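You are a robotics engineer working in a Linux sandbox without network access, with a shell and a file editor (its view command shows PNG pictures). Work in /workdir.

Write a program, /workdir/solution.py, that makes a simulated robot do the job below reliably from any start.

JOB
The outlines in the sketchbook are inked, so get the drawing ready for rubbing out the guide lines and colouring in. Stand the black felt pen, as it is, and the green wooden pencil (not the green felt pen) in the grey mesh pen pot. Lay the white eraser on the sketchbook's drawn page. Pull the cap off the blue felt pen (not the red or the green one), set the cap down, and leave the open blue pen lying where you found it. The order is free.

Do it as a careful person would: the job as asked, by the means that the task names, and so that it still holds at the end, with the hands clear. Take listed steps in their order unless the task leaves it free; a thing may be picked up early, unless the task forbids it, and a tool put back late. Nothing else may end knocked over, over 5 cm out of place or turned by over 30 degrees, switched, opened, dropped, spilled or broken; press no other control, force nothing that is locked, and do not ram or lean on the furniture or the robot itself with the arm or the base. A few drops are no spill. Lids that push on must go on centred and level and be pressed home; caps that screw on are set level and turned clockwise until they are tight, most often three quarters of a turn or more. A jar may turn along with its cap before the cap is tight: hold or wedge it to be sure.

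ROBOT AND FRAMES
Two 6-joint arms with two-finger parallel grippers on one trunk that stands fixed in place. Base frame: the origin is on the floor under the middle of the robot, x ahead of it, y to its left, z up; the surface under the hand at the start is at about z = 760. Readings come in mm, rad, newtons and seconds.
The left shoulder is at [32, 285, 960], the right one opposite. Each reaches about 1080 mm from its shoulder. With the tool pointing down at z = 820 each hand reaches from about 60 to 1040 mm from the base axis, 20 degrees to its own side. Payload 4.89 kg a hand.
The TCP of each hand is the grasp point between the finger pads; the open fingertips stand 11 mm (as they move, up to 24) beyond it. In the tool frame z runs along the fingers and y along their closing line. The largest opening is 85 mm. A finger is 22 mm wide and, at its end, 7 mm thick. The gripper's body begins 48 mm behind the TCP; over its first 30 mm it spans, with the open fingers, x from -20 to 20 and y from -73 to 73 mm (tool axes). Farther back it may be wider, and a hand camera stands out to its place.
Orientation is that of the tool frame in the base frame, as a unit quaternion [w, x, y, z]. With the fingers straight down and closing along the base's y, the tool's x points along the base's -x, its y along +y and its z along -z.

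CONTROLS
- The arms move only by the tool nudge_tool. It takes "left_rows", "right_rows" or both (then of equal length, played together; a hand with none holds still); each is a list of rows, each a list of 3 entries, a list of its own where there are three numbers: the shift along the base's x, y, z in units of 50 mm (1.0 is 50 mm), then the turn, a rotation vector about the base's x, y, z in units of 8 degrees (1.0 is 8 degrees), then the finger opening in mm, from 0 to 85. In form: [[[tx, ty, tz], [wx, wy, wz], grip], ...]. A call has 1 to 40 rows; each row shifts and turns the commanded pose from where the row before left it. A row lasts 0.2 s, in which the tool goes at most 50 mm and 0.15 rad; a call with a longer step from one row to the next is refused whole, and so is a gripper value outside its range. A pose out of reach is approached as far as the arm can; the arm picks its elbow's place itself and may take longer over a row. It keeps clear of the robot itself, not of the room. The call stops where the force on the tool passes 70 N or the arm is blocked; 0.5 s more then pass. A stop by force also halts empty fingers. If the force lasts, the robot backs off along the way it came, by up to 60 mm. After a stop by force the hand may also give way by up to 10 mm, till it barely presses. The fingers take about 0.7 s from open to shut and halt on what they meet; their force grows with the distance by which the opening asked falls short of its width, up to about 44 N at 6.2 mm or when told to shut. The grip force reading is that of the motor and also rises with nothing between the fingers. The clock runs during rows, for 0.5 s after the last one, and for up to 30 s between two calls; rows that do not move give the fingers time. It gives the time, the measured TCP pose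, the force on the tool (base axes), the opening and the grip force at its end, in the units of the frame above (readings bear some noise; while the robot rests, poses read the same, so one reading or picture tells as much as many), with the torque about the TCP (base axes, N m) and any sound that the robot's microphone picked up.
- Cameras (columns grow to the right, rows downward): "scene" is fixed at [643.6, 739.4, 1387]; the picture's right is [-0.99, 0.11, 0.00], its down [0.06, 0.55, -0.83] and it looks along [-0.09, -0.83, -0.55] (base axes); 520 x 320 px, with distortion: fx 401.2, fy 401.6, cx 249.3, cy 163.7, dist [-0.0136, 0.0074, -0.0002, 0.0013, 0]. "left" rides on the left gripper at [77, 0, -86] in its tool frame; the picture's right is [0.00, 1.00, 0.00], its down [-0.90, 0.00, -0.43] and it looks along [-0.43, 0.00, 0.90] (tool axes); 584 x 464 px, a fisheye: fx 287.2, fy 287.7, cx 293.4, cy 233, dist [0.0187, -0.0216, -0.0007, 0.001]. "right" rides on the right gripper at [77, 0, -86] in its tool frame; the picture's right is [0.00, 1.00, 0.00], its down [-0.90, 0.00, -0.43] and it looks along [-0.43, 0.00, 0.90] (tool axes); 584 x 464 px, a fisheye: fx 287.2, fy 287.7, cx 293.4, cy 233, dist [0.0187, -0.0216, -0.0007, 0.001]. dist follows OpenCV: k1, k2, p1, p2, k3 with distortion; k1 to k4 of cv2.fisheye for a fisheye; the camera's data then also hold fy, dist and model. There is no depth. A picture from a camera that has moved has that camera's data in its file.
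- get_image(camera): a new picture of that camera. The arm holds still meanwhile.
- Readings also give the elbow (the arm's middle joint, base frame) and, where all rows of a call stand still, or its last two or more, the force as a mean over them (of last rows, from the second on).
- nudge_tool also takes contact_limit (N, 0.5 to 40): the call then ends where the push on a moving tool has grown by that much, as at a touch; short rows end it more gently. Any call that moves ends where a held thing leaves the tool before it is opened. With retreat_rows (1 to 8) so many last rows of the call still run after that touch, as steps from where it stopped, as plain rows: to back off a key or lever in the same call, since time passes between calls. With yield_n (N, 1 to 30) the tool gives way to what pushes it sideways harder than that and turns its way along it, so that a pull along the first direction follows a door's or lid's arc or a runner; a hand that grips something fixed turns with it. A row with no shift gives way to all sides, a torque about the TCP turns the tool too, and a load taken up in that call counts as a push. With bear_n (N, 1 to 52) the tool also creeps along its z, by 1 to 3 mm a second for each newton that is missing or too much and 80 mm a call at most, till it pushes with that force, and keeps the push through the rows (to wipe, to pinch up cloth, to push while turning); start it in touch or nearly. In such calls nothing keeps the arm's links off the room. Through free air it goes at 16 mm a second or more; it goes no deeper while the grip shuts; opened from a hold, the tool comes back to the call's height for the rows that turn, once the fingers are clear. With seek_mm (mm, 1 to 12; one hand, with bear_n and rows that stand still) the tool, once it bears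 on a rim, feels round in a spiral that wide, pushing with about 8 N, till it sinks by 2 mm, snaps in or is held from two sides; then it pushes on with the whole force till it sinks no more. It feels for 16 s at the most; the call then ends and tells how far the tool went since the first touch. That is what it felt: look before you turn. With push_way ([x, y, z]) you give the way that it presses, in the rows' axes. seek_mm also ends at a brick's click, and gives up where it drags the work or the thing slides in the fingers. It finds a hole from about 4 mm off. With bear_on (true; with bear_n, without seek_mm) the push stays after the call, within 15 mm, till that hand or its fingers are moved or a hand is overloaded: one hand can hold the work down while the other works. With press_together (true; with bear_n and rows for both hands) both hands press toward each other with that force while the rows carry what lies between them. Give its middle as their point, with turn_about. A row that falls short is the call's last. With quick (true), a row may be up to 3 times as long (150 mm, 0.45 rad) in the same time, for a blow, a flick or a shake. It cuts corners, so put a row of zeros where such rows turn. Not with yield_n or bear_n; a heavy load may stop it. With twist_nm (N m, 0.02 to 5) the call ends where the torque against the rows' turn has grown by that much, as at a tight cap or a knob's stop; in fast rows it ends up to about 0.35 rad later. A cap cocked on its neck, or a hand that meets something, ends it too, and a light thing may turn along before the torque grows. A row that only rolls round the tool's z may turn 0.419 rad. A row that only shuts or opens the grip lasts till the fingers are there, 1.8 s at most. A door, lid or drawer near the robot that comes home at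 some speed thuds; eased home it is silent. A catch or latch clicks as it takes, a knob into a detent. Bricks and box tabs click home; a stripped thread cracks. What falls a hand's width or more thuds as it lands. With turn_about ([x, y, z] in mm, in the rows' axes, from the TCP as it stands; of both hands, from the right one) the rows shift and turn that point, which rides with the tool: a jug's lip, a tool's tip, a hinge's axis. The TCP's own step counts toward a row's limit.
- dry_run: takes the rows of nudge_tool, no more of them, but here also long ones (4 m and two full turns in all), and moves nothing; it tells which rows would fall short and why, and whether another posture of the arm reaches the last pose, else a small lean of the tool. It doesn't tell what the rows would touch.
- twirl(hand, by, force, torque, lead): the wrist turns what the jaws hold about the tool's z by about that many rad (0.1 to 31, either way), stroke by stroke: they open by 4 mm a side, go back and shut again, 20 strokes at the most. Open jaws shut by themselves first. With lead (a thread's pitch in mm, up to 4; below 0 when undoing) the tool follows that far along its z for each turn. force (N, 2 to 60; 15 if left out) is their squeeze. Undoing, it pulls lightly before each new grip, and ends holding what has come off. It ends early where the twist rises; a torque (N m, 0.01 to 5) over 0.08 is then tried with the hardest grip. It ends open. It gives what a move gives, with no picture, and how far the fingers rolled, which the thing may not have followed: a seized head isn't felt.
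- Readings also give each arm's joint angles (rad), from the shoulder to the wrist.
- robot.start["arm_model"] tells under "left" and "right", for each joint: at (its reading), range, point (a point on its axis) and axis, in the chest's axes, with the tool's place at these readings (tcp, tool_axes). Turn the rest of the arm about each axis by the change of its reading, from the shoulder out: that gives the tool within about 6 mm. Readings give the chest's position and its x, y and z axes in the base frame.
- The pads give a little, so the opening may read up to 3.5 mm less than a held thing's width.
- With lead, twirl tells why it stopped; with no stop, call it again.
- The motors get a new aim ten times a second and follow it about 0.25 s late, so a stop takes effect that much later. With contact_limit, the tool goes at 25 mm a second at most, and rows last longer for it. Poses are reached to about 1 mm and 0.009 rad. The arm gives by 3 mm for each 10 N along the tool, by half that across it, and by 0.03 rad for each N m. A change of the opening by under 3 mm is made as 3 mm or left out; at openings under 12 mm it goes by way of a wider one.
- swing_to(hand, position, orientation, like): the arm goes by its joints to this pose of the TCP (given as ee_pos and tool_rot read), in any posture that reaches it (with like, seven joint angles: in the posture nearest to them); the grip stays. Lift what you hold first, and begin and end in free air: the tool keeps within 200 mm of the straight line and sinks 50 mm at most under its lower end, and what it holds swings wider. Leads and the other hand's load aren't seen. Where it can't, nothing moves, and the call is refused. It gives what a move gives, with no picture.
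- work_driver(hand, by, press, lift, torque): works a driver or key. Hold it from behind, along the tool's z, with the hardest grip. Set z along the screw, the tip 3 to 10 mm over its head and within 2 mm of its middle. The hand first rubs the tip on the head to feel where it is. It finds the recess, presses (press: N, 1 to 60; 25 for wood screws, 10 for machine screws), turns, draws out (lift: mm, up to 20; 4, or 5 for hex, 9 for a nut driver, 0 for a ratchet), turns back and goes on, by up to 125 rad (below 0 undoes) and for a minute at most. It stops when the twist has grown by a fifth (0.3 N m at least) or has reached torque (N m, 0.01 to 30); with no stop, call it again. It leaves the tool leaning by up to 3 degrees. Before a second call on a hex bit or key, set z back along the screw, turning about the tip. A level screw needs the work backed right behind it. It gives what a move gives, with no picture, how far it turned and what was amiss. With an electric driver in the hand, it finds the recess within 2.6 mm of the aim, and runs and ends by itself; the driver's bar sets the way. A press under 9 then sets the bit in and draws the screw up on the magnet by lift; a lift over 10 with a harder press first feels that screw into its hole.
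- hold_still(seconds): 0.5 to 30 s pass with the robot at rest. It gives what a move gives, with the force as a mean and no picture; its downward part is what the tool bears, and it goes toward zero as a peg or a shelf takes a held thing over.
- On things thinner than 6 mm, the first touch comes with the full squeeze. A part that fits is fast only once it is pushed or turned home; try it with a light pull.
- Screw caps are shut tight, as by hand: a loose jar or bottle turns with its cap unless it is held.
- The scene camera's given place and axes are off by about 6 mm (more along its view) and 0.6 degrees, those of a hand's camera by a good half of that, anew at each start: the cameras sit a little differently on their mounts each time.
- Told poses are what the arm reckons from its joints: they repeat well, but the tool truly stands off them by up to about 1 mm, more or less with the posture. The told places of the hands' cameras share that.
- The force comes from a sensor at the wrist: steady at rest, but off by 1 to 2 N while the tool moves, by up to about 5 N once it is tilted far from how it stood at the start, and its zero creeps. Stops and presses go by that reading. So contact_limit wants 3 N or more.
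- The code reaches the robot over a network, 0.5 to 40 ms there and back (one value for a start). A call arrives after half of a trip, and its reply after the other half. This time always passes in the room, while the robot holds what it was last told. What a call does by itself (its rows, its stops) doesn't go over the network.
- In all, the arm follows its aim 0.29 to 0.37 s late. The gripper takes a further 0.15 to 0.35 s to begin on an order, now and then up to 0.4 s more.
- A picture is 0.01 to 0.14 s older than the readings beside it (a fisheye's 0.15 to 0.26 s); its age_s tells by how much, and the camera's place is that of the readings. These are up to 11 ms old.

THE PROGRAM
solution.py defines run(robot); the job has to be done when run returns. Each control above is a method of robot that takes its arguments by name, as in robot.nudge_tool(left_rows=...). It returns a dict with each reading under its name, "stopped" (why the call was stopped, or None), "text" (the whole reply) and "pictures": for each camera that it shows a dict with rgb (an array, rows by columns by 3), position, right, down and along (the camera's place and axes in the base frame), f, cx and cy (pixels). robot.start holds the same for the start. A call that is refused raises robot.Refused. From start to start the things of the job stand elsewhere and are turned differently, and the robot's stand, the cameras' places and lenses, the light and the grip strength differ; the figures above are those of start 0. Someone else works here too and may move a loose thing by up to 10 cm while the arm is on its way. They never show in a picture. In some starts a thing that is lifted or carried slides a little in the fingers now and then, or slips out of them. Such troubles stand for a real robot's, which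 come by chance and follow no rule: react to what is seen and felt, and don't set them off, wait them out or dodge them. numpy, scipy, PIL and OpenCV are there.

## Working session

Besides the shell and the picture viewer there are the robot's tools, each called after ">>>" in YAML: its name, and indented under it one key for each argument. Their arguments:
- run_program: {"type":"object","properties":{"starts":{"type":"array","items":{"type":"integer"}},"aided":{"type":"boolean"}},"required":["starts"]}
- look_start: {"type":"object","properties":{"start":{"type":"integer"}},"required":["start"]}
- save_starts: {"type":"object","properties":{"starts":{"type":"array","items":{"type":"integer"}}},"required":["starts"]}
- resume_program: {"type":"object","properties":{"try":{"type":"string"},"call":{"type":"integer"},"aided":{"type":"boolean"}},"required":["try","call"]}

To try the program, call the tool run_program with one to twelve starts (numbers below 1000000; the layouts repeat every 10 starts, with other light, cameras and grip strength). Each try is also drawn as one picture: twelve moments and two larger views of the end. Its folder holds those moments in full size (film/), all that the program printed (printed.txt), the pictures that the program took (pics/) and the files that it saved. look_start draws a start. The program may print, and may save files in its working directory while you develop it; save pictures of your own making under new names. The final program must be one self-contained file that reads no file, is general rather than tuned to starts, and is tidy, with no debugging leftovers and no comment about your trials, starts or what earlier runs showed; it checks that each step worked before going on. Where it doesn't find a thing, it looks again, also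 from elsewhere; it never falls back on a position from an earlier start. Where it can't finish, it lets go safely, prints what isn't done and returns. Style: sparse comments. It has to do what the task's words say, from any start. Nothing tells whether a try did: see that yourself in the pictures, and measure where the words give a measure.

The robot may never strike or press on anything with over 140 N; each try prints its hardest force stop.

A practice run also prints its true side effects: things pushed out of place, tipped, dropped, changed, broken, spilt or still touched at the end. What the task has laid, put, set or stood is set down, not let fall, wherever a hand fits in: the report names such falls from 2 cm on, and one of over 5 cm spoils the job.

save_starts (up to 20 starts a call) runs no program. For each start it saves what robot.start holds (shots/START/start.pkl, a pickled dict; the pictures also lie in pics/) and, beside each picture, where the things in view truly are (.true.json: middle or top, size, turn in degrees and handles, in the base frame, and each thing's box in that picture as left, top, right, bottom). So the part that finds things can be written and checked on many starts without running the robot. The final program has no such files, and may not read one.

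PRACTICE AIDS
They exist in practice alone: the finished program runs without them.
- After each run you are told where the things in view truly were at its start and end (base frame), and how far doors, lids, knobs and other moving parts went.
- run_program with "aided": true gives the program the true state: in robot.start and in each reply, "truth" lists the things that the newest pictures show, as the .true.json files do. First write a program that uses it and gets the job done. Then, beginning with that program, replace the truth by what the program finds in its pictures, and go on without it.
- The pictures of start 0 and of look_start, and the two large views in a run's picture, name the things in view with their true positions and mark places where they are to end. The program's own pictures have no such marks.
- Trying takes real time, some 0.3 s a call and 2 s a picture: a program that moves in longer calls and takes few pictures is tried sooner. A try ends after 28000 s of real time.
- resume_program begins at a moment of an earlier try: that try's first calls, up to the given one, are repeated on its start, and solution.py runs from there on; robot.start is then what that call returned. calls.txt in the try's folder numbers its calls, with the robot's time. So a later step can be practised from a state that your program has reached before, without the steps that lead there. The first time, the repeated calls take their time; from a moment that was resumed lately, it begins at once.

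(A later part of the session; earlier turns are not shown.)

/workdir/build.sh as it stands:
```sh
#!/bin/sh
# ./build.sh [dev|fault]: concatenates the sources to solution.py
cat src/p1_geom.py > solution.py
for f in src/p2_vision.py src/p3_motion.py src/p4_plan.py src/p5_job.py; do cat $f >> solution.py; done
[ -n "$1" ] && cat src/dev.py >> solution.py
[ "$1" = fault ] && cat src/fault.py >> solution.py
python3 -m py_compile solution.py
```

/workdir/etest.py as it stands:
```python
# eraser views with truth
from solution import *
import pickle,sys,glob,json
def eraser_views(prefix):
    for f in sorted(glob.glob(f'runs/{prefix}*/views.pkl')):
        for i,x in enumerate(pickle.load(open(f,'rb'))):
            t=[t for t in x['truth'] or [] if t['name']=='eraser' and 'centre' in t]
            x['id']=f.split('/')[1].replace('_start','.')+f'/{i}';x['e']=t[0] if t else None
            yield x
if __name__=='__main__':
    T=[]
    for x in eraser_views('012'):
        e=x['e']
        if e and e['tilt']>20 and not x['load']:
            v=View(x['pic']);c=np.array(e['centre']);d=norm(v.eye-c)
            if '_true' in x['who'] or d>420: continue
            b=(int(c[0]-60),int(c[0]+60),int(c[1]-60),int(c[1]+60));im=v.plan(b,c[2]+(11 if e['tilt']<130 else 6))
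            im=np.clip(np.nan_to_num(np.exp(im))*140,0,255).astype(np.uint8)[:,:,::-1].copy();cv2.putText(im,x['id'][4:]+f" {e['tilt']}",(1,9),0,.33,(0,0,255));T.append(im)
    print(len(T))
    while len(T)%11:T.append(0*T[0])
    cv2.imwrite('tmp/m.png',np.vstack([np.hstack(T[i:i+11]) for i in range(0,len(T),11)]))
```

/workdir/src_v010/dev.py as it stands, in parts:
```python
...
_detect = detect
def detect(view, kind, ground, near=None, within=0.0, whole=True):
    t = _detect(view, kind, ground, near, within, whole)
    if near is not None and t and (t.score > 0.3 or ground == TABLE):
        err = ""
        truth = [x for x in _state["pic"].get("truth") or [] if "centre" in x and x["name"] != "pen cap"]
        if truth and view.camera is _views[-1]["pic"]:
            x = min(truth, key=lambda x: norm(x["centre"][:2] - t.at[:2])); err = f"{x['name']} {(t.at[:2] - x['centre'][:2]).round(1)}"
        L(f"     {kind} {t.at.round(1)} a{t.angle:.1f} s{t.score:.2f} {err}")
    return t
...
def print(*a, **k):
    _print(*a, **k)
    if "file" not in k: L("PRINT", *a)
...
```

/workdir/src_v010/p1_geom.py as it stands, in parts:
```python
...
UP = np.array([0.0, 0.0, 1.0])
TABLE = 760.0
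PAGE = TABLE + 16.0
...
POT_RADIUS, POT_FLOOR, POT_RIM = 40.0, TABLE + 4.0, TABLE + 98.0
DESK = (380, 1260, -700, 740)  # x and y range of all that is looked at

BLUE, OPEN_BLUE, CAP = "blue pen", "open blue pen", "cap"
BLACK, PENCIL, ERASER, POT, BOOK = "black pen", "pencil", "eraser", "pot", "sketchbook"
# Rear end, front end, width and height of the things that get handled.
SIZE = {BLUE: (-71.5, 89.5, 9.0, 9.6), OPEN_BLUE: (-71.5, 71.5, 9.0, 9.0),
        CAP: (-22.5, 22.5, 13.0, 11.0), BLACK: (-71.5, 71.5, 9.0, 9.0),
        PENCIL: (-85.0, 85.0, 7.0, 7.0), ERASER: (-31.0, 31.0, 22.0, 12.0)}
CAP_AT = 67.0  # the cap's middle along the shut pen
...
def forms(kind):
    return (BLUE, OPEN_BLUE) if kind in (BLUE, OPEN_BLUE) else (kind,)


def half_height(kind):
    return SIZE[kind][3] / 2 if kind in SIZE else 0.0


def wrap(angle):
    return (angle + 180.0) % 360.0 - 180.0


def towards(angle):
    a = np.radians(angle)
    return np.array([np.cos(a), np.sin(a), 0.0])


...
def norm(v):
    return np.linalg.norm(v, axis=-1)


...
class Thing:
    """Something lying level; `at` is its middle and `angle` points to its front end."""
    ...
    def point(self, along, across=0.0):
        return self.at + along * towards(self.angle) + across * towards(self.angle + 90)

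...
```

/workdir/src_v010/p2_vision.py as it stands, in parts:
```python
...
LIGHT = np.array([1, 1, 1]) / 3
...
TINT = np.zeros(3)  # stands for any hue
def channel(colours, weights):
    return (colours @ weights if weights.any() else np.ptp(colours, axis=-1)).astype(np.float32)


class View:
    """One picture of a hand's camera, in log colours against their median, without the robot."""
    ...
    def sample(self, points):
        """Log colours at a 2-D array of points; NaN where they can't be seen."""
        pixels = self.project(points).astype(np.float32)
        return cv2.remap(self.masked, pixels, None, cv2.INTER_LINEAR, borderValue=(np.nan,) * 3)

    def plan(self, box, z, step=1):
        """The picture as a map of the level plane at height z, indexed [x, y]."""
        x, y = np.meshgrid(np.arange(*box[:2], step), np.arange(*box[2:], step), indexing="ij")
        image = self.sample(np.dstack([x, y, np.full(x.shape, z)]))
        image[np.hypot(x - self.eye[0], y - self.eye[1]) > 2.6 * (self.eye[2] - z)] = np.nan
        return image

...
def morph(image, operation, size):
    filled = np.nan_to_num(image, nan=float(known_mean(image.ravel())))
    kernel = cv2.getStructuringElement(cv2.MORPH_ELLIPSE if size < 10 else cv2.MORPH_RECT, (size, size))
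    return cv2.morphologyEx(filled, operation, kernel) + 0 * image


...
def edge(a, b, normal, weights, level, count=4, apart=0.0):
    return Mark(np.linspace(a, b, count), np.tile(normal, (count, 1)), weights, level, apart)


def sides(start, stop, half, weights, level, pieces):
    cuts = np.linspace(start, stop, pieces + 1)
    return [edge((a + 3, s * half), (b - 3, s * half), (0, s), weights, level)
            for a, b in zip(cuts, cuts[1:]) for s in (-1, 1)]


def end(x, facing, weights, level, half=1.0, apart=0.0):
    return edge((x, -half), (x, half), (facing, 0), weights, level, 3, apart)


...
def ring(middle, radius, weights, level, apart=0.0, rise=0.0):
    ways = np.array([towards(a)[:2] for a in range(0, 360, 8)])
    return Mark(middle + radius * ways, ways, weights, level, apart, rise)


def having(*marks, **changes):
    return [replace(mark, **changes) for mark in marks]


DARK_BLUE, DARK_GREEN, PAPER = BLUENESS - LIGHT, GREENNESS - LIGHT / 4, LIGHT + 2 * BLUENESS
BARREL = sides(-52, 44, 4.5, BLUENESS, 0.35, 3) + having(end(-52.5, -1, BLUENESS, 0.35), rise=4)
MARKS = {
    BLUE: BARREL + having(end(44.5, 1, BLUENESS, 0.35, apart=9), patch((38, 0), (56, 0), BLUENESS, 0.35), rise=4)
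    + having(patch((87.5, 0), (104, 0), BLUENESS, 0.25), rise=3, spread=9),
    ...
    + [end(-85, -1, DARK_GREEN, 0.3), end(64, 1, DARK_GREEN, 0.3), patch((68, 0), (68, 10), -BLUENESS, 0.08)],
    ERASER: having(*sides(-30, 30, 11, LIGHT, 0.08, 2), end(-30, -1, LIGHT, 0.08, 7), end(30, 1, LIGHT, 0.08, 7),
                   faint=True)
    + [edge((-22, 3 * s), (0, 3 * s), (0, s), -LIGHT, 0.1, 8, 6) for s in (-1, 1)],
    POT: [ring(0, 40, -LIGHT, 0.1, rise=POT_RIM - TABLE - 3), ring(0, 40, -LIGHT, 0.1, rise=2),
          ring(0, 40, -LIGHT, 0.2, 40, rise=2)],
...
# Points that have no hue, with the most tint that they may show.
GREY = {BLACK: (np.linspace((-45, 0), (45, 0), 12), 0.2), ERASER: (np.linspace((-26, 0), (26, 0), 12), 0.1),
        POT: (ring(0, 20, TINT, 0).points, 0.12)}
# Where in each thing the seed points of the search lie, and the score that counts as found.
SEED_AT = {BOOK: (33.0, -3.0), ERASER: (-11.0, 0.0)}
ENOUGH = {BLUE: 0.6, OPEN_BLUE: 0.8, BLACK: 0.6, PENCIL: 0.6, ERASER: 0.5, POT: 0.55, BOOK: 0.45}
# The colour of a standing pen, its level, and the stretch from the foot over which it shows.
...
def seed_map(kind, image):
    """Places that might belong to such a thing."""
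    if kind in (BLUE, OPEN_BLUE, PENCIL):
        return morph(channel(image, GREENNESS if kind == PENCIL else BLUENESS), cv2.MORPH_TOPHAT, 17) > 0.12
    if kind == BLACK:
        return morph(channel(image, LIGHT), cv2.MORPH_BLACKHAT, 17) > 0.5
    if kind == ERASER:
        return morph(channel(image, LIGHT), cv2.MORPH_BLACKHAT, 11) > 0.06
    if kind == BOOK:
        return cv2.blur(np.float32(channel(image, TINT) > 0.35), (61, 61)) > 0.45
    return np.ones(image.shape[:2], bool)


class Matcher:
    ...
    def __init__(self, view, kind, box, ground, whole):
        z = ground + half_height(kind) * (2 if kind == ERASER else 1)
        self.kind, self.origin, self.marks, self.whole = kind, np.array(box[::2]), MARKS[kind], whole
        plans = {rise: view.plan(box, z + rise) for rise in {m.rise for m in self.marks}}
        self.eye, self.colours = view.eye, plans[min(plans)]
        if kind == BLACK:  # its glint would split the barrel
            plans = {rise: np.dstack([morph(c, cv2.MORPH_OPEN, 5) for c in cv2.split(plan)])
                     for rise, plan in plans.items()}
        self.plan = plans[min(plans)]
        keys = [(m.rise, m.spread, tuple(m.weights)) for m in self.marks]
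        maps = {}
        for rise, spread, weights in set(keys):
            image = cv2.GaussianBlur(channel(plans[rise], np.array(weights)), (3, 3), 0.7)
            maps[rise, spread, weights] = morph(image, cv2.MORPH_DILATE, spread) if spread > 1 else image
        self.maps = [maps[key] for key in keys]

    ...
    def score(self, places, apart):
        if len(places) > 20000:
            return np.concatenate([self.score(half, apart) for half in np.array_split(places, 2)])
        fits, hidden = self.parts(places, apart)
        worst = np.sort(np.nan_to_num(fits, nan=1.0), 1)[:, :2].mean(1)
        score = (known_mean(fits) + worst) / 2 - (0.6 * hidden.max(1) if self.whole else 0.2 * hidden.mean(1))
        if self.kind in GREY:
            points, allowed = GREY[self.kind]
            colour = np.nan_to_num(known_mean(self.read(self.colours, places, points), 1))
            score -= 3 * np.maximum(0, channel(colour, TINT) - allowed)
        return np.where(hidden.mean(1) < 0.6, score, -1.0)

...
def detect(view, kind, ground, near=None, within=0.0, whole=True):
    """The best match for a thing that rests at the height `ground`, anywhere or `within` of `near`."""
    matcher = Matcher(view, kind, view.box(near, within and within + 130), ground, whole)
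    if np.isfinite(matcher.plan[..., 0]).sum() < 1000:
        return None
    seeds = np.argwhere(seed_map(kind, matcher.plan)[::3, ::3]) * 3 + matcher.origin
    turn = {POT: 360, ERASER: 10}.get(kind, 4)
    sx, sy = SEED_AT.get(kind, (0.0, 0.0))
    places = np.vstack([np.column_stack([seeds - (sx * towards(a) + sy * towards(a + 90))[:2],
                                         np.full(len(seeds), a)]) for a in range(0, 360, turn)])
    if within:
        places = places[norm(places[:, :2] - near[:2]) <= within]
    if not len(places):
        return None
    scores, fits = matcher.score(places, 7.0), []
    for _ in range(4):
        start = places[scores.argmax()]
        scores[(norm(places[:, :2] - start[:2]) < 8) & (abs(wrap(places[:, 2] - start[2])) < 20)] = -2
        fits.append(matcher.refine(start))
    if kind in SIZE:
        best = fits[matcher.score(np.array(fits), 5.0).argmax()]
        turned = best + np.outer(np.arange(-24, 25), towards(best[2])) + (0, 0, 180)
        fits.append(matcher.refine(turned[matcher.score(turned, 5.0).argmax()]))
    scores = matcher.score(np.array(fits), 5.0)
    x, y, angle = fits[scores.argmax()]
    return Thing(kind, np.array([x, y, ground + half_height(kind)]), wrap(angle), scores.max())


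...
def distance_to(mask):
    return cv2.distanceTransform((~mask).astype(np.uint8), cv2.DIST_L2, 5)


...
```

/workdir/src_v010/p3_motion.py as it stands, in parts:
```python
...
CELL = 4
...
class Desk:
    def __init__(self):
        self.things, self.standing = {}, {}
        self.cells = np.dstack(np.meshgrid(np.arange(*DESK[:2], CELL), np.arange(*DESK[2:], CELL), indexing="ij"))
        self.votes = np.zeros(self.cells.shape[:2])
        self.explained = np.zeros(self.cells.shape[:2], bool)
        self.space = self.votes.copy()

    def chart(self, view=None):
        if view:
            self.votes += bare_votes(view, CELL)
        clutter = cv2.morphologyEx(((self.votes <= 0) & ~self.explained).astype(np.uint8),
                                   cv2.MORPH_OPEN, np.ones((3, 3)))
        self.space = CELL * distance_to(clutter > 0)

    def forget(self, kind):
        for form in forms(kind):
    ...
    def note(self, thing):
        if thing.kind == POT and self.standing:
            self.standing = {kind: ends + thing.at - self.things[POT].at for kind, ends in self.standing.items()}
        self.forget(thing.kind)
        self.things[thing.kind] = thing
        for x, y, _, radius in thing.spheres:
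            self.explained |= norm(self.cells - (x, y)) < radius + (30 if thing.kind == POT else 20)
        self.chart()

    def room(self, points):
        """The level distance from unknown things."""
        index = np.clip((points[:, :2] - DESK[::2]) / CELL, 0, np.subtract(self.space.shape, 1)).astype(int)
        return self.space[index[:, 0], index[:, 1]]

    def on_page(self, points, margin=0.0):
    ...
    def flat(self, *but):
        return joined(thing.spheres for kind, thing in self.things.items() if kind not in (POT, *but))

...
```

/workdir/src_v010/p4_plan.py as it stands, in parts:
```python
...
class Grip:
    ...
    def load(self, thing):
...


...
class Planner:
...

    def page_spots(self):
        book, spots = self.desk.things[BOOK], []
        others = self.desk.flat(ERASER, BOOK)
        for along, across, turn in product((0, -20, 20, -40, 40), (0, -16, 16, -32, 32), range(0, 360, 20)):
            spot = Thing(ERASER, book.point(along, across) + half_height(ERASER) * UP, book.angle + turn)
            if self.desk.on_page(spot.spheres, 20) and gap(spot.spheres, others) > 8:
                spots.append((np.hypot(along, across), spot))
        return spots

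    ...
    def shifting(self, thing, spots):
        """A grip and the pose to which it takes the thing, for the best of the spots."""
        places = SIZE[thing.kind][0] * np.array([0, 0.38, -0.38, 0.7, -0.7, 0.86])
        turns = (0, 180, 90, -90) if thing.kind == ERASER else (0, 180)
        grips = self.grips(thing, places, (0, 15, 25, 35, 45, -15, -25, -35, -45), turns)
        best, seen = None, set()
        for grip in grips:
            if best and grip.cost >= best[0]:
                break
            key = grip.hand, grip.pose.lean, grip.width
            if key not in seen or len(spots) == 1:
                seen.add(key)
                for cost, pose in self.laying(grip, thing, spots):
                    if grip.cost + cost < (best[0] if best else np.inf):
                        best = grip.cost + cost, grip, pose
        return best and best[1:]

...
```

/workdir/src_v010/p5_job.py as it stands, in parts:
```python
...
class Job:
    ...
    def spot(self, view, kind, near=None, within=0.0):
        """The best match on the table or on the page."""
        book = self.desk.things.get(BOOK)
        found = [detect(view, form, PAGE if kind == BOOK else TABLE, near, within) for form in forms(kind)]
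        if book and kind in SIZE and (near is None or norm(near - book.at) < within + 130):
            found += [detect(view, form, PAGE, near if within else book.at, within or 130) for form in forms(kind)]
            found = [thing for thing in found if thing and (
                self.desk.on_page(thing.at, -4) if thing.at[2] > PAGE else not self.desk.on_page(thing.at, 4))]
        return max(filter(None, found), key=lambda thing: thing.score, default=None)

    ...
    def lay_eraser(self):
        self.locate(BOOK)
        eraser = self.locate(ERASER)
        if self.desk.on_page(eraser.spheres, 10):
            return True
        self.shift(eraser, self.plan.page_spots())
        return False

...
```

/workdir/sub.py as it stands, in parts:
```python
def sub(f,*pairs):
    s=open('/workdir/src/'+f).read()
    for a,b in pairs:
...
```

```bash
cd /workdir && export PYTHONPATH=$PYTHONPATH:/workdir && python3 - <<'E'
from sub import *
sub('p1_geom.py',
('''BLUE, OPEN_BLUE, CAP = "blue pen", "open blue pen", "cap"
BLACK, PENCIL, ERASER, POT, BOOK = "black pen", "pencil", "eraser", "pot", "sketchbook"
''','''BLACK, PENCIL, CAP, POT, BOOK = "black pen", "pencil", "cap", "pot", "sketchbook"
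BLUES = BLUE, OPEN_BLUE = "blue pen", "open blue pen"
ERASERS = ERASER, BLANK, EDGEWISE = "eraser", "upturned eraser", "eraser on its edge"
'''),
('''        PENCIL: (-85.0, 85.0, 7.0, 7.0), ERASER: (-31.0, 31.0, 22.0, 12.0)}''',
'''        PENCIL: (-85.0, 85.0, 7.0, 7.0), ERASER: (-31.0, 31.0, 22.0, 12.0),
        BLANK: (-31.0, 31.0, 22.0, 12.0), EDGEWISE: (-31.0, 31.0, 12.0, 22.0)}'''),
('''    return (BLUE, OPEN_BLUE) if kind in (BLUE, OPEN_BLUE) else (kind,)''',
'''    return next((family for family in (BLUES, ERASERS) if kind in family), (kind,))'''))
sub('p2_vision.py',
('''def having(*marks, **changes):
    return [replace(mark, **changes) for mark in marks]
''','''def having(*marks, **changes):
    return [replace(mark, **changes) for mark in marks]


def slab(half):
    ends = end(-30, -1, LIGHT, 0.08, half - 4), end(30, 1, LIGHT, 0.08, half - 4)
    return having(*sides(-30, 30, half, LIGHT, 0.08, 2), *ends, faint=True)
'''),
('''    ERASER: having(*sides(-30, 30, 11, LIGHT, 0.08, 2), end(-30, -1, LIGHT, 0.08, 7), end(30, 1, LIGHT, 0.08, 7),
                   faint=True)
    + [edge((-22, 3 * s), (0, 3 * s), (0, s), -LIGHT, 0.1, 8, 6) for s in (-1, 1)],
''','''    ERASER: slab(11) + [edge((-22, 3 * s), (0, 3 * s), (0, s), -LIGHT, 0.1, 8, 6) for s in (-1, 1)],
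    BLANK: slab(11),
    EDGEWISE: slab(6),
'''),
('''GREY = {BLACK: (np.linspace((-45, 0), (45, 0), 12), 0.2), ERASER: (np.linspace((-26, 0), (26, 0), 12), 0.1),
        POT: (ring(0, 20, TINT, 0).points, 0.12)}''',
'''GREY = {BLACK: (np.linspace((-45, 0), (45, 0), 12), 0.2), POT: (ring(0, 20, TINT, 0).points, 0.12),
        **dict.fromkeys(ERASERS, (np.linspace((-26, 0), (26, 0), 12), 0.1))}'''),
('ERASER: 0.5, POT: 0.55, BOOK: 0.45}','POT: 0.55, BOOK: 0.45,\n          ERASER: 0.5, BLANK: 0.6, EDGEWISE: 0.6}'),
('''    if kind == BOOK:
        return cv2.blur''','''    if kind in ERASERS:
        return morph(channel(image, LIGHT), cv2.MORPH_TOPHAT, 41) > 0.04
    if kind == BOOK:
        return cv2.blur'''),
('(2 if kind == ERASER else 1)','(2 if kind in ERASERS else 1)'),
('''    turn = {POT: 360, ERASER: 10}.get(kind, 4)
''','''    turn = 360 if kind == POT else 10 if kind in ERASERS else 4
'''),
('if kind in (BLUE, OPEN_BLUE, PENCIL):','if kind in (*BLUES, PENCIL):'))
E
./build.sh && cat > e2.py <<'E'
# scores of all eraser forms on views: true place vs best false place
from etest import *
import time
def rows(prefix,every=1):
    for n,x in enumerate(eraser_views(prefix)):
        e=x['e']
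        if not e or x['load'] or '_true' in x['who'] or n%every: continue
        yield x
if __name__=='__main__':
  for x in rows(sys.argv[1],int(sys.argv[2])):
    e=x['e'];v=View(x['pic'],x['mask']);c=np.array(e['centre']);d=norm(v.eye-c)
    if d>450: continue
    g=PAGE if c[2]>778 else TABLE
    out=[];t0=time.time()
    for k in ERASERS:
        t=detect(v,k,g,c,170)
        out.append('   -        ' if not t else f"{t.score:5.2f} {norm(t.at[:2]-c[:2]):4.0f} {abs(wrap(2*(t.angle-e['yaw']))/2) if 'yaw' in e else 0:3.0f}")
    print(f"{x['id'][4:]:7} {x['who'][:18]:18} t{e['tilt']:3.0f} z{c[2]:.0f} d{d:.0f} |",' | '.join(out),f"{time.time()-t0:.1f}s")
E
python3 - <<'E'
from etest import *
x=next(x for x in eraser_views('012') if x['e']);print(x['e'])
E
python3 e2.py 012 1 | awk '$3!="t" || $4!=0' | head -120
```

```text
{'name': 'eraser', 'centre': [546.0, 220.0, 766.0], 'size': [62.0, 22.0, 12.0], 'yaw': -78.0, 'tilt': 0, 'foot_top_z': [760.0, 772.0]}
50/9    look<run           t 90 z771 d231 |  0.34  134  42 |  0.42  171  29 |  0.97    2   0 0.7s
50/10   run                t 90 z771 d231 |  0.33  134  42 |  0.39  171  31 |  0.97    2   0 0.7s
50/11   look<run           t 90 z771 d235 |  0.20  161  86 |  0.38  164  12 |  0.99    0   1 0.7s
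50/12   look<run           t 90 z771 d328 |  0.21  152  84 |  0.32  163   0 |  0.99    1   0 0.6s
50/13   look<run           t 90 z771 d284 |  0.20  147  51 |  0.22  153  48 |  0.98    1   1 0.7s
50/14   look<run           t 90 z771 d393 |  0.19  151  73 |  0.39  163   7 |  1.00    1   0 0.6s
50/15   look<run           t 90 z771 d402 |  0.22  163  88 |  0.31  162  88 |  0.85    1   1 0.6s
50/16   run                t 90 z771 d152 |  0.23  173  22 |  0.32  128  35 |  0.64    1   1 0.8s
50/17   run                t180 z782 d156 |  0.32  155  59 |  0.60   90  80 |  0.57  163  54 1.2s
50/18   look               t180 z782 d241 |  0.30   40  14 |  0.95    2   0 |  0.58  163  44 1.5s
50/19   look               t180 z782 d296 |  0.37   49  58 |  0.86    3   0 |  0.72  169  51 1.4s
50/20   look               t180 z782 d284 |  0.36    1   0 |  0.99    1   0 |  0.64   20  70 1.4s
51/9    look<run           t 90 z771 d231 |  0.28  136  44 |  0.43  170  29 |  0.96    4   0 0.8s
51/10   run                t 90 z771 d231 |  0.29  137  42 |  0.45  171  28 |  0.94    4   0 0.7s
51/11   look<run           t 90 z771 d236 |  0.26  149  53 |  0.35  141   5 |  1.00    4   1 0.7s
51/12   look<run           t 90 z771 d328 |  0.18  156  33 |  0.33  167   1 |  1.00    4   1 0.6s
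51/13   look<run           t 90 z771 d283 |  0.18  134  34 |  0.27  147  77 |  0.99    5   0 0.7s
51/14   look<run           t 90 z771 d392 |  0.23  160  47 |  0.33  140   2 |  1.00    5   0 0.6s
51/15   look<run           t 90 z771 d405 |  0.20  149  52 |  0.29  146   3 |  0.90    3   0 0.5s
51/16   run                t 90 z771 d151 |  0.24  153  84 |  0.36  132  37 |  0.48    4   2 0.7s
51/17   run                t180 z782 d156 |  0.38  155  60 |  0.60   91  81 |  0.58   54  52 1.0s
51/18   look               t180 z782 d242 |  0.39    5   1 |  0.95    5   1 |  0.59  156  58 1.3s
51/19   look               t180 z782 d296 |  0.37  149  62 |  0.78    6   1 |  0.46    6   2 1.3s
51/20   look               t180 z782 d284 |  0.36   18  21 |  0.99    5   1 |  0.45   21  74 1.4s
52/9    look<run           t 90 z771 d231 |  0.35  136  43 |  0.17  161  46 |  1.00    4   0 1.0s
52/10   run                t 90 z771 d231 |  0.33  136  43 |  0.29  150  20 |  1.00    4   0 1.0s
52/11   look<run           t 90 z771 d234 |  0.25   36  66 |  0.29  158   2 |  1.00    4   0 1.1s
52/12   look<run           t 90 z771 d327 |  0.26  100  56 |  0.33  167   0 |  1.00    4   0 1.0s
52/13   look<run           t 90 z771 d283 |  0.23  103  57 |  0.25  145   5 |  1.00    3   0 1.1s
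52/14   look<run           t 90 z771 d414 |  0.17   51  62 |  0.28  149  65 |  0.96    6   1 1.0s
52/15   look<run           t 90 z771 d400 |  0.25  163  88 |  0.40  164   1 |  1.00    4   0 1.0s
52/16   run                t 90 z771 d152 |  0.28  169  69 |  0.36  140  31 |  0.68    5   3 0.9s
52/17   run                t108 z792 d147 |  0.34  155  11 |  0.66  155  11 |  0.57  159  18 1.4s
52/18   look               t108 z792 d232 |  0.37  169  14 |  0.57    5   3 |  0.60    8   3 1.6s
52/19   look               t108 z792 d281 |  0.42  163  60 |  0.65  164  61 |  0.55    7   2 1.6s
52/20   look               t108 z792 d278 |  0.30  115  63 |  0.51   69  64 |  1.00    7   1 1.6s
52/21   look<run           t 90 z771 d230 |  0.35  135  42 |  0.24  162  89 |  1.00    4   0 1.2s
52/22   run                t 90 z771 d230 |  0.33  135  42 |  0.29  162  38 |  1.00    4   0 1.1s
52/23   look<run           t180 z766 d237 |  0.32  132  44 |  1.00    4   0 |  0.50    7  13 1.2s
52/24   run                t180 z766 d237 |  0.31  132  43 |  1.00    4   0 |  0.41  114  32 1.1s
52/25   look<run           t180 z766 d235 |  0.24  134  42 |  1.00    4   0 |  0.47    6  13 1.0s
52/26   look<run           t180 z766 d328 |  0.26  161  87 |  1.00    5   0 |  0.44    6  13 1.0s
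52/27   look<run           t180 z766 d284 |  0.25   29  73 |  1.00    3   0 |  0.43    5  14 1.1s
52/28   look<run           t180 z766 d419 |  0.20   49  64 |  1.00    6   0 |  0.36    9   2 1.0s
52/29   look<run           t180 z766 d406 |  0.26   32  74 |  1.00    4   0 |  0.44  132  44 1.0s
52/30   run                t180 z766 d155 |  0.46    5   2 |  0.87    5   2 |  0.32  166   2 0.9s
52/31   run                t164 z785 d152 |  0.34  108  59 |  0.54   67  89 |  0.53  101  60 1.1s
52/32   look               t164 z785 d233 |  0.30  109  70 |  0.98    3   1 |  0.57  170  55 1.3s
52/33   look               t164 z785 d284 |  0.47  162  49 |  0.84    4   1 |  0.60   19  73 1.3s
52/34   look               t164 z785 d279 |  0.29   54  20 |  1.00    4   1 |  0.66  176  38 1.3s
56/9    look<run           t 90 z771 d230 |  0.30  134  43 |  0.34  164  16 |  0.99    3   1 0.6s
56/10   run                t 90 z771 d230 |  0.32  134  42 |  0.41  160  86 |  0.99    3   1 0.8s
56/11   look<run           t 90 z771 d234 |  0.25  136  38 |  0.24  160  18 |  0.99    3   0 0.8s
56/12   look<run           t 90 z771 d328 |  0.21  137  38 |  0.28  152  42 |  0.99    3   0 0.7s
56/13   look<run           t 90 z771 d283 |  0.18  141  36 |  0.25  141   5 |  0.99    3   0 0.8s
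56/14   look<run           t 90 z771 d406 |  0.20  169  50 |  0.28  161  19 |  0.93    4   0 0.7s
56/15   look<run           t 90 z771 d389 |  0.18  149  52 |  0.24  174   6 |  0.98    2   1 0.7s
56/16   run                t 90 z771 d152 |  0.22  136  34 |  0.44  136  27 |  0.33  129   2 0.8s
59/9    look<run           t 90 z771 d230 |  0.33  138  40 |  0.36  142  77 |  0.96    3   0 1.0s
59/10   run                t 90 z771 d230 |  0.34  138  42 |  0.36  169  24 |  0.96    3   0 1.0s
59/11   look<run           t 90 z771 d235 |  0.29  139  42 |  0.40  163   8 |  0.99    4   1 1.1s
59/12   look<run           t 90 z771 d327 |  0.21  155  82 |  0.36  171   8 |  0.98    4   1 1.0s
59/13   look<run           t 90 z771 d284 |  0.13  133  86 |  0.31   98  65 |  0.99    4   0 1.1s
59/14   look<run           t 90 z771 d401 |  0.20  160  45 |  0.31  161  47 |  1.00    3   2 0.9s
59/15   look<run           t 90 z771 d411 |  0.18   93  52 |  0.29  164  88 |  0.95    4   0 0.8s
59/16   run                t 90 z771 d152 |  0.26  152  54 |  0.44  142   3 |  0.78    6   2 0.9s
```

```bash
cd /workdir && export PYTHONPATH=$PYTHONPATH:/workdir && cat > e3.py <<'E'
# false matches of the eraser forms over whole views (table ground), cached in tmp/false.pkl
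from etest import *
import time
R=[];T=[]
for pre in sys.argv[1:]:
  for x in eraser_views(pre):
    if x['load'] or not ('survey' in x['who'] or 'inspect' in x['who']): continue
    if 'inspect' in x['who'] and hash(x['id'])%5: continue
    v=View(x['pic'],x['mask']);e=x['e']
    for k in ERASERS:
        t0=time.time();t=detect(v,k,TABLE)
        if not t: continue
        tr=[y for y in x['truth'] if 'centre' in y]
        y=min(tr,key=lambda y:norm(t.at[:2]-y['centre'][:2]))
        true=e is not None and norm(t.at[:2]-e['centre'][:2])<25
        R.append((k,true,t.score,x['id'],x['who'][:12],t.at[:2].round(),y['name'],round(norm(t.at[:2]-y['centre'][:2])),time.time()-t0,t.angle))
pickle.dump(R,open('tmp/false_%s.pkl'%sys.argv[1],'wb'))
for k in ERASERS:
    F=sorted([r for r in R if r[0]==k and not r[1]],key=lambda r:-r[2]);print(k,len(F),'time',np.mean([r[8] for r in R if r[0]==k]))
    for r in F[:10]: print('  ',round(r[2],2),*r[3:8])
    print('  true',np.round(np.percentile([r[2] for r in R if r[0]==k and r[1]] or [0],[0,10,25,50,100]),2))
E
(python3 e3.py 006 > tmp/o6.txt &  python3 e3.py 007 > tmp/o7.txt; wait); cat tmp/o6.txt tmp/o7.txt
```

```text
Still running in the background as job /tmp/bash_jobs.1000/29cc4e8f1ea4 (pid 5932).
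```

```bash
cat /tmp/bash_jobs.1000/29cc4e8f1ea4/stdout /tmp/bash_jobs.1000/29cc4e8f1ea4/stderr
```

```text
eraser 28 time 1.435089226330028
   0.56 006.16/4 look<survey< [1004.   78.] paint jar lid 15
   0.54 006.12/4 look<survey< [1066.   68.] paint jar lid 18
   0.52 006.19/8 look<inspect [778. 470.] pen pot 61
   0.51 006.13/19 look<inspect [953. 410.] pen pot 106
   0.5 006.14/29 look<inspect [828. 243.] felt pen 184
   0.46 006.15/4 look<survey< [1239. -215.] sketchbook 325
   0.46 006.18/25 look<inspect [833. 146.] paint palette 85
   0.43 006.16/14 look<inspect [882.  89.] paint jar lid 85
   0.42 006.11/5 look<inspect [788.  84.] paint palette 84
   0.42 006.11/4 look<survey< [1006.   16.] paint jar lid 9
  true [0.36 0.67 0.78 0.9  1.  ]
upturned eraser 41 time 5.256679161857156
   0.91 006.11/0 look<survey< [1100. -332.] lamp head 103
   0.85 006.10/4 look<survey< [ 876. -345.] pen cap 148
   0.83 006.10/0 look<survey< [1094. -330.] lamp head 101
   0.8 006.15/16 look<inspect [1104. -215.] paint jar lid 183
   0.78 006.12/0 look<survey< [869.  80.] eraser 140
   0.77 006.15/0 look<survey< [872. 141.] felt pen 157
   0.77 006.16/28 look<inspect [1068. -270.] paint jar lid 198
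   0.77 006.16/0 look<survey< [791. 224.] pen cap 230
   0.75 006.17/2 look<survey< [462. 450.] pen pot 273
   0.74 006.18/13 look<inspect [841. 220.] pen cap 247
  true [0.69 0.76 0.84 0.93 1.  ]
eraser on its edge 84 time 5.36186559901518
   0.9 006.14/1 look<survey< [828. 149.] paint palette 112
   0.88 006.17/0 look<survey< [870. 178.] paint palette 103
   0.88 006.17/3 look<survey< [881. 152.] paint palette 108
   0.88 006.10/0 look<survey< [780.  55.] pen cap 163
   0.88 006.15/0 look<survey< [827. 143.] pen cap 158
   0.87 006.11/0 look<survey< [775.  82.] paint palette 97
   0.87 006.15/1 look<survey< [827. 150.] paint palette 112
   0.87 006.16/0 look<survey< [782.  96.] pen cap 163
   0.86 006.13/18 look<inspect [839.  96.] paint jar lid 179
   0.86 006.18/0 look<survey< [818. 132.] pen cap 160
  true [0.77 0.77 0.77 0.77 0.77]
eraser 27 time 1.5107556801093251
   0.54 007.28/4 look<survey< [1068.   78.] paint jar lid 24
   0.54 007.25/4 look<survey< [1236. -207.] sketchbook 318
   0.51 007.21/9 look<inspect [787.  48.] felt pen 177
   0.5 007.21/4 look<survey< [1012.   18.] paint jar lid 14
   0.46 007.22/19 look<inspect [847. 111.] paint jar lid 172
   0.46 007.23/13 look<inspect [931. 453.] felt pen 67
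   0.45 007.26/4 look<survey< [907. -91.] sketchbook 23
   0.44 007.21/5 look<inspect [777.  75.] paint palette 98
   0.44 007.22/31 look<inspect [830. 150.] paint palette 86
   0.44 007.24/0 look<survey< [836. 153.] paint palette 104
  true [0.42 0.6  0.73 0.9  0.99]
upturned eraser 35 time 5.669027497893886
   0.92 007.26/0 look<survey< [1093. -278.] lamp head 101
   0.86 007.20/4 look<survey< [ 885. -355.] sketchbook 233
   0.8 007.25/0 look<survey< [871. 137.] paint palette 95
   0.8 007.21/4 look<survey< [ 887. -354.] pen cap 162
   0.8 007.21/19 look<inspect [793. 173.] paint jar lid 225
   0.78 007.22/15 look<inspect [714. 184.] eraser 50
   0.78 007.24/4 look<survey< [1238. -211.] sketchbook 323
   0.77 007.20/0 look<survey< [789. 170.] pen pot 168
   0.77 007.23/13 look<inspect [946. 412.] felt pen 80
   0.76 007.21/0 look<survey< [1083. -336.] lamp head 88
  true [0.68 0.73 0.84 0.93 1.  ]
eraser on its edge 74 time 5.673515448444768
   0.96 007.25/20 look<inspect [ 774. -634.] mobile phone 287
   0.94 007.27/26 look<inspect [ 830. -640.] water spray trigger 41
   0.91 007.23/0 look<survey< [818. 119.] paint palette 109
   0.9 007.22/0 look<survey< [827. 122.] eraser 85
   0.89 007.23/3 look<survey< [824. 109.] paint palette 109
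   0.88 007.28/0 look<survey< [821. 125.] pen cap 160
   0.88 007.24/7 look<inspect [823. 158.] pen cap 102
   0.88 007.26/0 look<survey< [772. 130.] pen cap 162
   0.87 007.24/3 look<survey< [826. 158.] paint palette 108
   0.87 007.21/0 look<survey< [774.  38.] paint palette 123
  true [0.6  0.62 0.65 0.69 0.78]
```

```bash
cd /workdir && export PYTHONPATH=$PYTHONPATH:/workdir && cat > e4.py <<'E'
from etest import *
R=pickle.load(open('tmp/false_006.pkl','rb'))+pickle.load(open('tmp/false_007.pkl','rb'))
F=sorted([r for r in R if r[0]!=ERASER and not r[1] and r[2]>0.74],key=lambda r:(r[0],-r[2]));print(len(F))
need={r[3] for r in F};V={x['id']:x for p in('006','007') for x in eraser_views(p) if x['id'] in need}
pickle.dump(V,open('tmp/falseviews.pkl','wb'))
T=[]
for r in F[:66]:
    x=V[r[3]];v=View(x['pic'],x['mask']);c=r[5];t=Thing(r[0],np.array([*c,TABLE+SIZE[r[0]][3]]),r[9])
    g=np.dstack(np.meshgrid(np.arange(-60,60.),np.arange(-60,60.)));P=t.at+g[...,:1]*towards(t.angle)-g[...,1:]*towards(t.angle+90)
    im=np.clip(np.nan_to_num(np.exp(v.sample(P)))*110,0,255).astype(np.uint8)[:,:,::-1].copy();h=int(SIZE[r[0]][2]/2)
    for a in (29,91):
        for b in (60-h,60+h): im[b,a]=(0,0,255)
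    cv2.putText(im,f"{r[2]:.2f} d{norm(v.eye-t.at):.0f}",(1,9),0,.33,(0,0,255));T.append(im)
while len(T)%11:T.append(0*T[0])
cv2.imwrite('tmp/m.png',np.vstack([np.hstack(T[i:i+11]) for i in range(0,len(T),11)]))
E
python3 e4.py
```

```text
151
```

View /workdir/tmp/m.png

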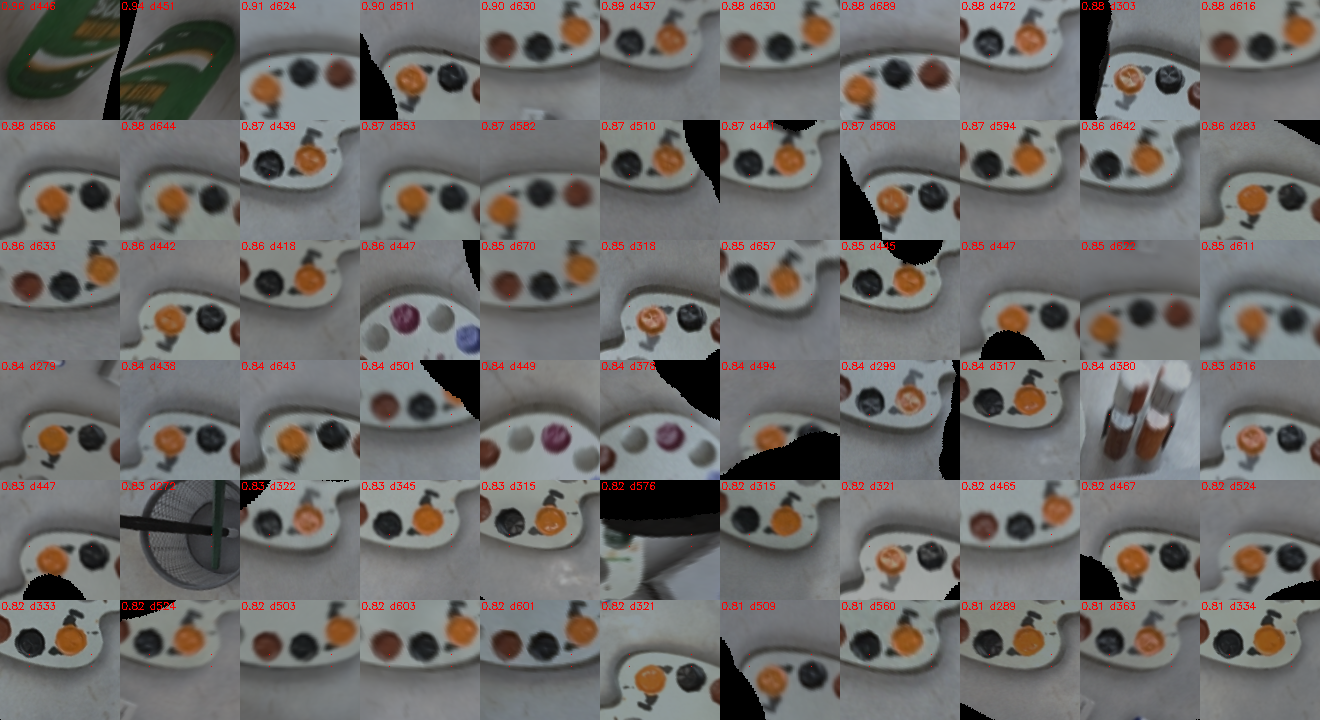

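```bash
cd /workdir && export PYTHONPATH=$PYTHONPATH:/workdir && python3 - <<'E'
from sub import *
sub('p2_vision.py',
('''def detect(view, kind, ground, near=None, within=0.0, whole=True):''',
 '''def detect(view, kind, ground, near=None, within=0.0, whole=True, vacant=None):'''),
('''    turn = 360 if kind == POT else 10 if kind in ERASERS else 4
''','''    turns = range(0, 360, {POT: 360, ERASER: 10}.get(kind, 4))
    if kind in PLAIN:
        seeds, turns = seeds[vacant(seeds)], range(0, 180, 10)
'''),
('for a in range(0, 360, turn)])','for a in turns])'),
('''        return np.where(hidden.mean(1) < 0.6, score, -1.0)''',
 '''        return np.where(hidden.mean(1) < 0.6, score * (0.8 if self.kind in PLAIN else 1), -1.0)'''),
('''    if kind in ERASERS:
        return morph(channel(image, LIGHT), cv2.MORPH_TOPHAT, 41) > 0.04''','''    if kind in PLAIN:
        return morph(channel(image, LIGHT), cv2.MORPH_TOPHAT, 41) > 0.08'''),
('''POT: 0.55, BOOK: 0.45,
          ERASER: 0.5, BLANK: 0.6, EDGEWISE: 0.6}''','''POT: 0.55, BOOK: 0.45, **dict.fromkeys(ERASERS, 0.65)}
PLAIN = (BLANK, EDGEWISE)  # known by their outline alone, which counts for less'''))
sub('p3_motion.py',
('''        self.space = self.votes.copy()
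''','''        self.chart()
'''),
('''        self.space = CELL * distance_to(clutter > 0)
''','''        self.space = CELL * distance_to(clutter > 0)
        self.bulky = cv2.morphologyEx(clutter, cv2.MORPH_OPEN, cv2.getStructuringElement(cv2.MORPH_ELLIPSE, (15, 15)))
'''),
('''    def room(self, points):
        """The level distance from unknown things."""
        index = np.clip((points[:, :2] - DESK[::2]) / CELL, 0, np.subtract(self.space.shape, 1)).astype(int)
        return self.space[index[:, 0], index[:, 1]]
''','''    def index(self, points):
        return tuple(np.clip((points[:, :2] - DESK[::2]) / CELL, 0, np.subtract(self.votes.shape, 1)).astype(int).T)

    def room(self, points):
        """The level distance from unknown things."""
        return self.space[self.index(points)]

    def vacant(self, points):
        """Whether nothing large is known to stand at each point."""
        free = self.bulky[self.index(points)] == 0
        return free & (norm(points - self.things[POT].at[:2]) > POT_RADIUS) if POT in self.things else free
'''))
sub('p5_job.py',
('''        book = self.desk.things.get(BOOK)
        found = [detect(view, form, PAGE if kind == BOOK else TABLE, near, within) for form in forms(kind)]
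''','''        book, search = self.desk.things.get(BOOK), partial(detect, view, vacant=self.desk.vacant)
        found = [search(form, PAGE if kind == BOOK else TABLE, near, within) for form in forms(kind)]
'''),
('[detect(view, form, PAGE, near if','[search(form, PAGE, near if'))
sub('p4_plan.py',
('''    def page_spots(self):
        book, spots = self.desk.things[BOOK], []
        others = self.desk.flat(ERASER, BOOK)''','''    def page_spots(self, kind):
        book, spots = self.desk.things[BOOK], []
        others = self.desk.flat(kind, BOOK)'''),
('Thing(ERASER, book.point(along, across) + half_height(ERASER) * UP','Thing(kind, book.point(along, across) + half_height(kind) * UP'),
('if thing.kind == ERASER else','if thing.kind in ERASERS else'))
sub('p5_job.py',('self.plan.page_spots())','self.plan.page_spots(eraser.kind))'))
sub('dev.py',('def detect(view, kind, ground, near=None, within=0.0, whole=True):\n    t = _detect(view, kind, ground, near, within, whole)','def detect(view, kind, ground, near=None, within=0.0, whole=True, vacant=None):\n    t = _detect(view, kind, ground, near, within, whole, vacant)'))
E
./build.sh && cat > e3.py <<'E'
# Job.spot for the eraser on logged views, with the chart of that run
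from etest import *
import time,itertools
R=[]
for pre in sys.argv[2:]:
 for run,xs in itertools.groupby(eraser_views(pre),lambda x:x['id'].split('/')[0]):
  xs=list(xs);job=Job.__new__(Job);job.desk=d=Desk()
  for x in xs[:5]: d.chart(View(x['pic'],x['mask']))
  for n,x in enumerate(xs):
    things=x['things'] or next(y['things'] for y in xs if y['things'])
    d.things={}
    for k,(at,a) in things.items():
        if k not in ERASERS: d.note(Thing(k,at,a))
    if x['load'] or not ('survey' in x['who'] or 'inspect' in x['who'] or pre=='012' and 'look' in x['who']): continue
    if 'inspect' in x['who'] and n%int(sys.argv[1]): continue
    v=View(x['pic'],x['mask']);e=x['e']
    for k in ERASERS:
        t0=time.time()
        import solution; solution.forms=lambda kind:(kind,)
        t=job.spot(v,k)
        if not t: continue
        tr=[y for y in x['truth'] if 'centre' in y]
        y=min(tr,key=lambda y:norm(t.at[:2]-y['centre'][:2]))
        true=e is not None and norm(t.at[:2]-e['centre'][:2])<25
        R.append((k,true,t.score,x['id'],x['who'][:12],t.at.round(),y['name'],round(norm(t.at[:2]-y['centre'][:2])),time.time()-t0,t.angle,round(norm(v.eye-t.at)),e and e['tilt']))
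pickle.dump(R,open('tmp/false_%s.pkl'%sys.argv[2],'wb'))
for k in ERASERS:
    F=sorted([r for r in R if r[0]==k and not r[1]],key=lambda r:-r[2]);print(k,len(F),'time',np.mean([r[8] for r in R if r[0]==k]))
    for r in F[:8]: print('  ',round(r[2],2),*r[3:8],'d',r[10])
    print('  true',np.round(np.percentile([r[2] for r in R if r[0]==k and r[1]] or [0],[0,10,25,50,100]),2))
E
(timeout 570 python3 e3.py 4 006 > tmp/o6.txt &  timeout 570 python3 e3.py 4 012 > tmp/o7.txt; wait); cat tmp/o6.txt tmp/o7.txt
```

```text
eraser 36 time 1.2948955231970483
   0.58 006.17/32 look<inspect [743. 500. 766.] pen pot 14 d 279
   0.58 006.13/24 look<inspect [951. 421. 766.] pen cap 85 d 344
   0.56 006.16/4 look<survey< [1004.   78.  766.] paint jar lid 15 d 406
   0.54 006.12/4 look<survey< [1066.   68.  766.] paint jar lid 18 d 443
   0.52 006.14/24 look<inspect [829. 244. 766.] paint palette 87 d 385
   0.52 006.13/8 look<inspect [953. 409. 766.] pen cap 78 d 344
   0.52 006.19/8 look<inspect [778. 470. 766.] pen pot 61 d 296
   0.47 006.17/16 look<inspect [893. 155. 766.] felt pen 196 d 331
  true [0.36 0.69 0.79 0.94 1.  ]
upturned eraser 50 time 0.8965103914449503
   0.68 006.10/4 look<survey< [ 876. -345.  766.] pen cap 148 d 549
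   0.56 006.16/4 look<survey< [ 888. -290.  766.] paint jar lid 63 d 510
   0.52 006.16/24 look<inspect [935.  88. 766.] paint palette 110 d 600
   0.51 006.15/1 look<survey< [948. -34. 782.] sketchbook 27 d 523
   0.51 006.17/8 look<inspect [1046.  121.  766.] paint palette 130 d 592
   0.51 006.17/2 look<survey< [792. 537. 766.] pen pot 70 d 455
   0.51 006.13/8 look<inspect [954. 409. 766.] pen cap 78 d 344
   0.49 006.17/32 look<inspect [795. 520. 766.] felt pen 67 d 297
  true [0.54 0.59 0.69 0.76 0.8 ]
eraser on its edge 76 time 0.8582353484764528
   0.68 006.10/1 look<survey< [596. 295. 771.] eraser 90 d 554
   0.64 006.18/3 look<survey< [672. 611. 771.] paint palette 500 d 617
   0.63 006.19/28 look<inspect [840. 216. 771.] paint palette 120 d 411
   0.63 006.13/2 look<survey< [906. 396. 771.] pen pot 64 d 496
   0.62 006.12/0 look<survey< [825.  82. 771.] eraser 102 d 607
   0.62 006.13/24 look<inspect [956. 402. 771.] pen cap 74 d 345
   0.61 006.19/8 look<inspect [842. 218. 771.] paint palette 119 d 414
   0.61 006.11/0 look<survey< [ 832. -664.  771.] mobile phone 197 d 562
  true [0.42 0.43 0.44 0.51 0.63]
eraser 55 time 1.4504922039537544
   0.66 012.52/32 look [1132. -291.  766.] paint jar lid 91 d 394
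   0.6 012.52/29 look<run [686. 267. 766.] pen pot 72 d 547
   0.58 012.52/15 look<run [688. 268. 766.] pen pot 73 d 548
   0.57 012.56/4 look<survey< [1007.   71.  766.] paint jar lid 11 d 406
   0.53 012.50/4 look<survey< [1000.   18.  766.] paint jar lid 5 d 407
   0.49 012.52/23 look<run [829. 119. 766.] pen cap 166 d 439
   0.48 012.51/18 look [1094. -347.  766.] paint jar lid 105 d 402
   0.48 012.52/9 look<run [829. 118. 766.] pen cap 166 d 439
  true [0.36 0.61 0.86 0.94 1.  ]
upturned eraser 50 time 1.059902548789978
   0.6 012.51/4 look<survey< [ 888. -356.  766.] sketchbook 233 d 559
   0.6 012.52/15 look<run [650. 274. 766.] pen pot 70 d 546
   0.6 012.50/4 look<survey< [1002.   16.  766.] paint jar lid 5 d 408
   0.56 012.51/2 look<survey< [717. 432. 766.] pen pot 53 d 405
   0.55 012.50/13 look<run [ 901. -136.  782.] sketchbook 26 d 399
   0.53 012.51/13 look<run [ 903. -143.  782.] sketchbook 27 d 399
   0.52 012.56/13 look<run [897. -86. 782.] sketchbook 29 d 402
   0.51 012.52/18 look [929.  78. 766.] felt pen 137 d 328
  true [0.4  0.63 0.72 0.78 0.8 ]
eraser on its edge 37 time 1.0476232284591311
   0.71 012.50/7 look<run [763.  71. 771.] pen cap 151 d 426
   0.69 012.51/7 look<run [779.  34. 771.] pen cap 159 d 411
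   0.66 012.56/7 look<run [768.  82. 771.] pen cap 147 d 403
   0.66 012.50/20 look [989.  41. 771.] painted page 173 d 446
   0.64 012.52/1 look<survey< [ 912. -607.  771.] paint jar lid 337 d 705
   0.62 012.56/3 look<survey< [593. 556. 771.] pen pot 89 d 568
   0.61 012.52/29 look<run [ 909. -607.  771.] paint jar lid 337 d 703
   0.59 012.50/4 look<survey< [ 945. -354.  771.] sketchbook 229 d 569
  true [0.38 0.46 0.53 0.78 0.8 ]
```

```bash
cd /workdir && export PYTHONPATH=$PYTHONPATH:/workdir && cat > e5.py <<'E'
from etest import *
import itertools
R=pickle.load(open('tmp/false_006.pkl','rb'))+pickle.load(open('tmp/false_012.pkl','rb'))
T=[]
for pre in ('012_start50','012_start51','006_start10','006_start19'):
  xs=list(eraser_views(pre));d=Desk()
  for x in xs[:5]: d.chart(View(x['pic'],x['mask']))
  for k,(at,a) in next(y['things'] for y in xs if y['things']).items(): d.note(Thing(k,at,a))
  acc=0;w=0
  for x in xs[:5]:
    v=View(x['pic'],x['mask']);p=v.plan(DESK,TABLE,4);wt=np.isfinite(p[...,:1])*(1+((d.cells-v.eye[:2])**2).sum(-1,keepdims=True)/300**2)**-6;acc=acc+np.nan_to_num(p)*wt;w=w+wt
  im=np.clip(np.exp(acc/(w+1e-12))*120,0,255).astype(np.uint8)[:,:,::-1].copy();im=cv2.resize(im,None,fx=2,fy=2)
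  for c in cv2.findContours(cv2.resize(d.bulky,None,fx=2,fy=2,interpolation=0),cv2.RETR_LIST,cv2.CHAIN_APPROX_NONE)[0]: cv2.drawContours(im,[c],0,(0,255,255))
  for r in R:
    if r[0] in PLAIN and not r[1] and r[2]>0.6 and r[3].startswith(xs[0]['id'].split('/')[0]): cv2.circle(im,(int((r[5][1]-DESK[2])/2),int((r[5][0]-DESK[0])/2)),4,(0,0,255))
  T.append(im[::-1,::-1])
cv2.imwrite('tmp/m.png',np.vstack([np.hstack(T[:2]),np.hstack(T[2:])]))
E
python3 e5.py
```

```text
(no output)
```

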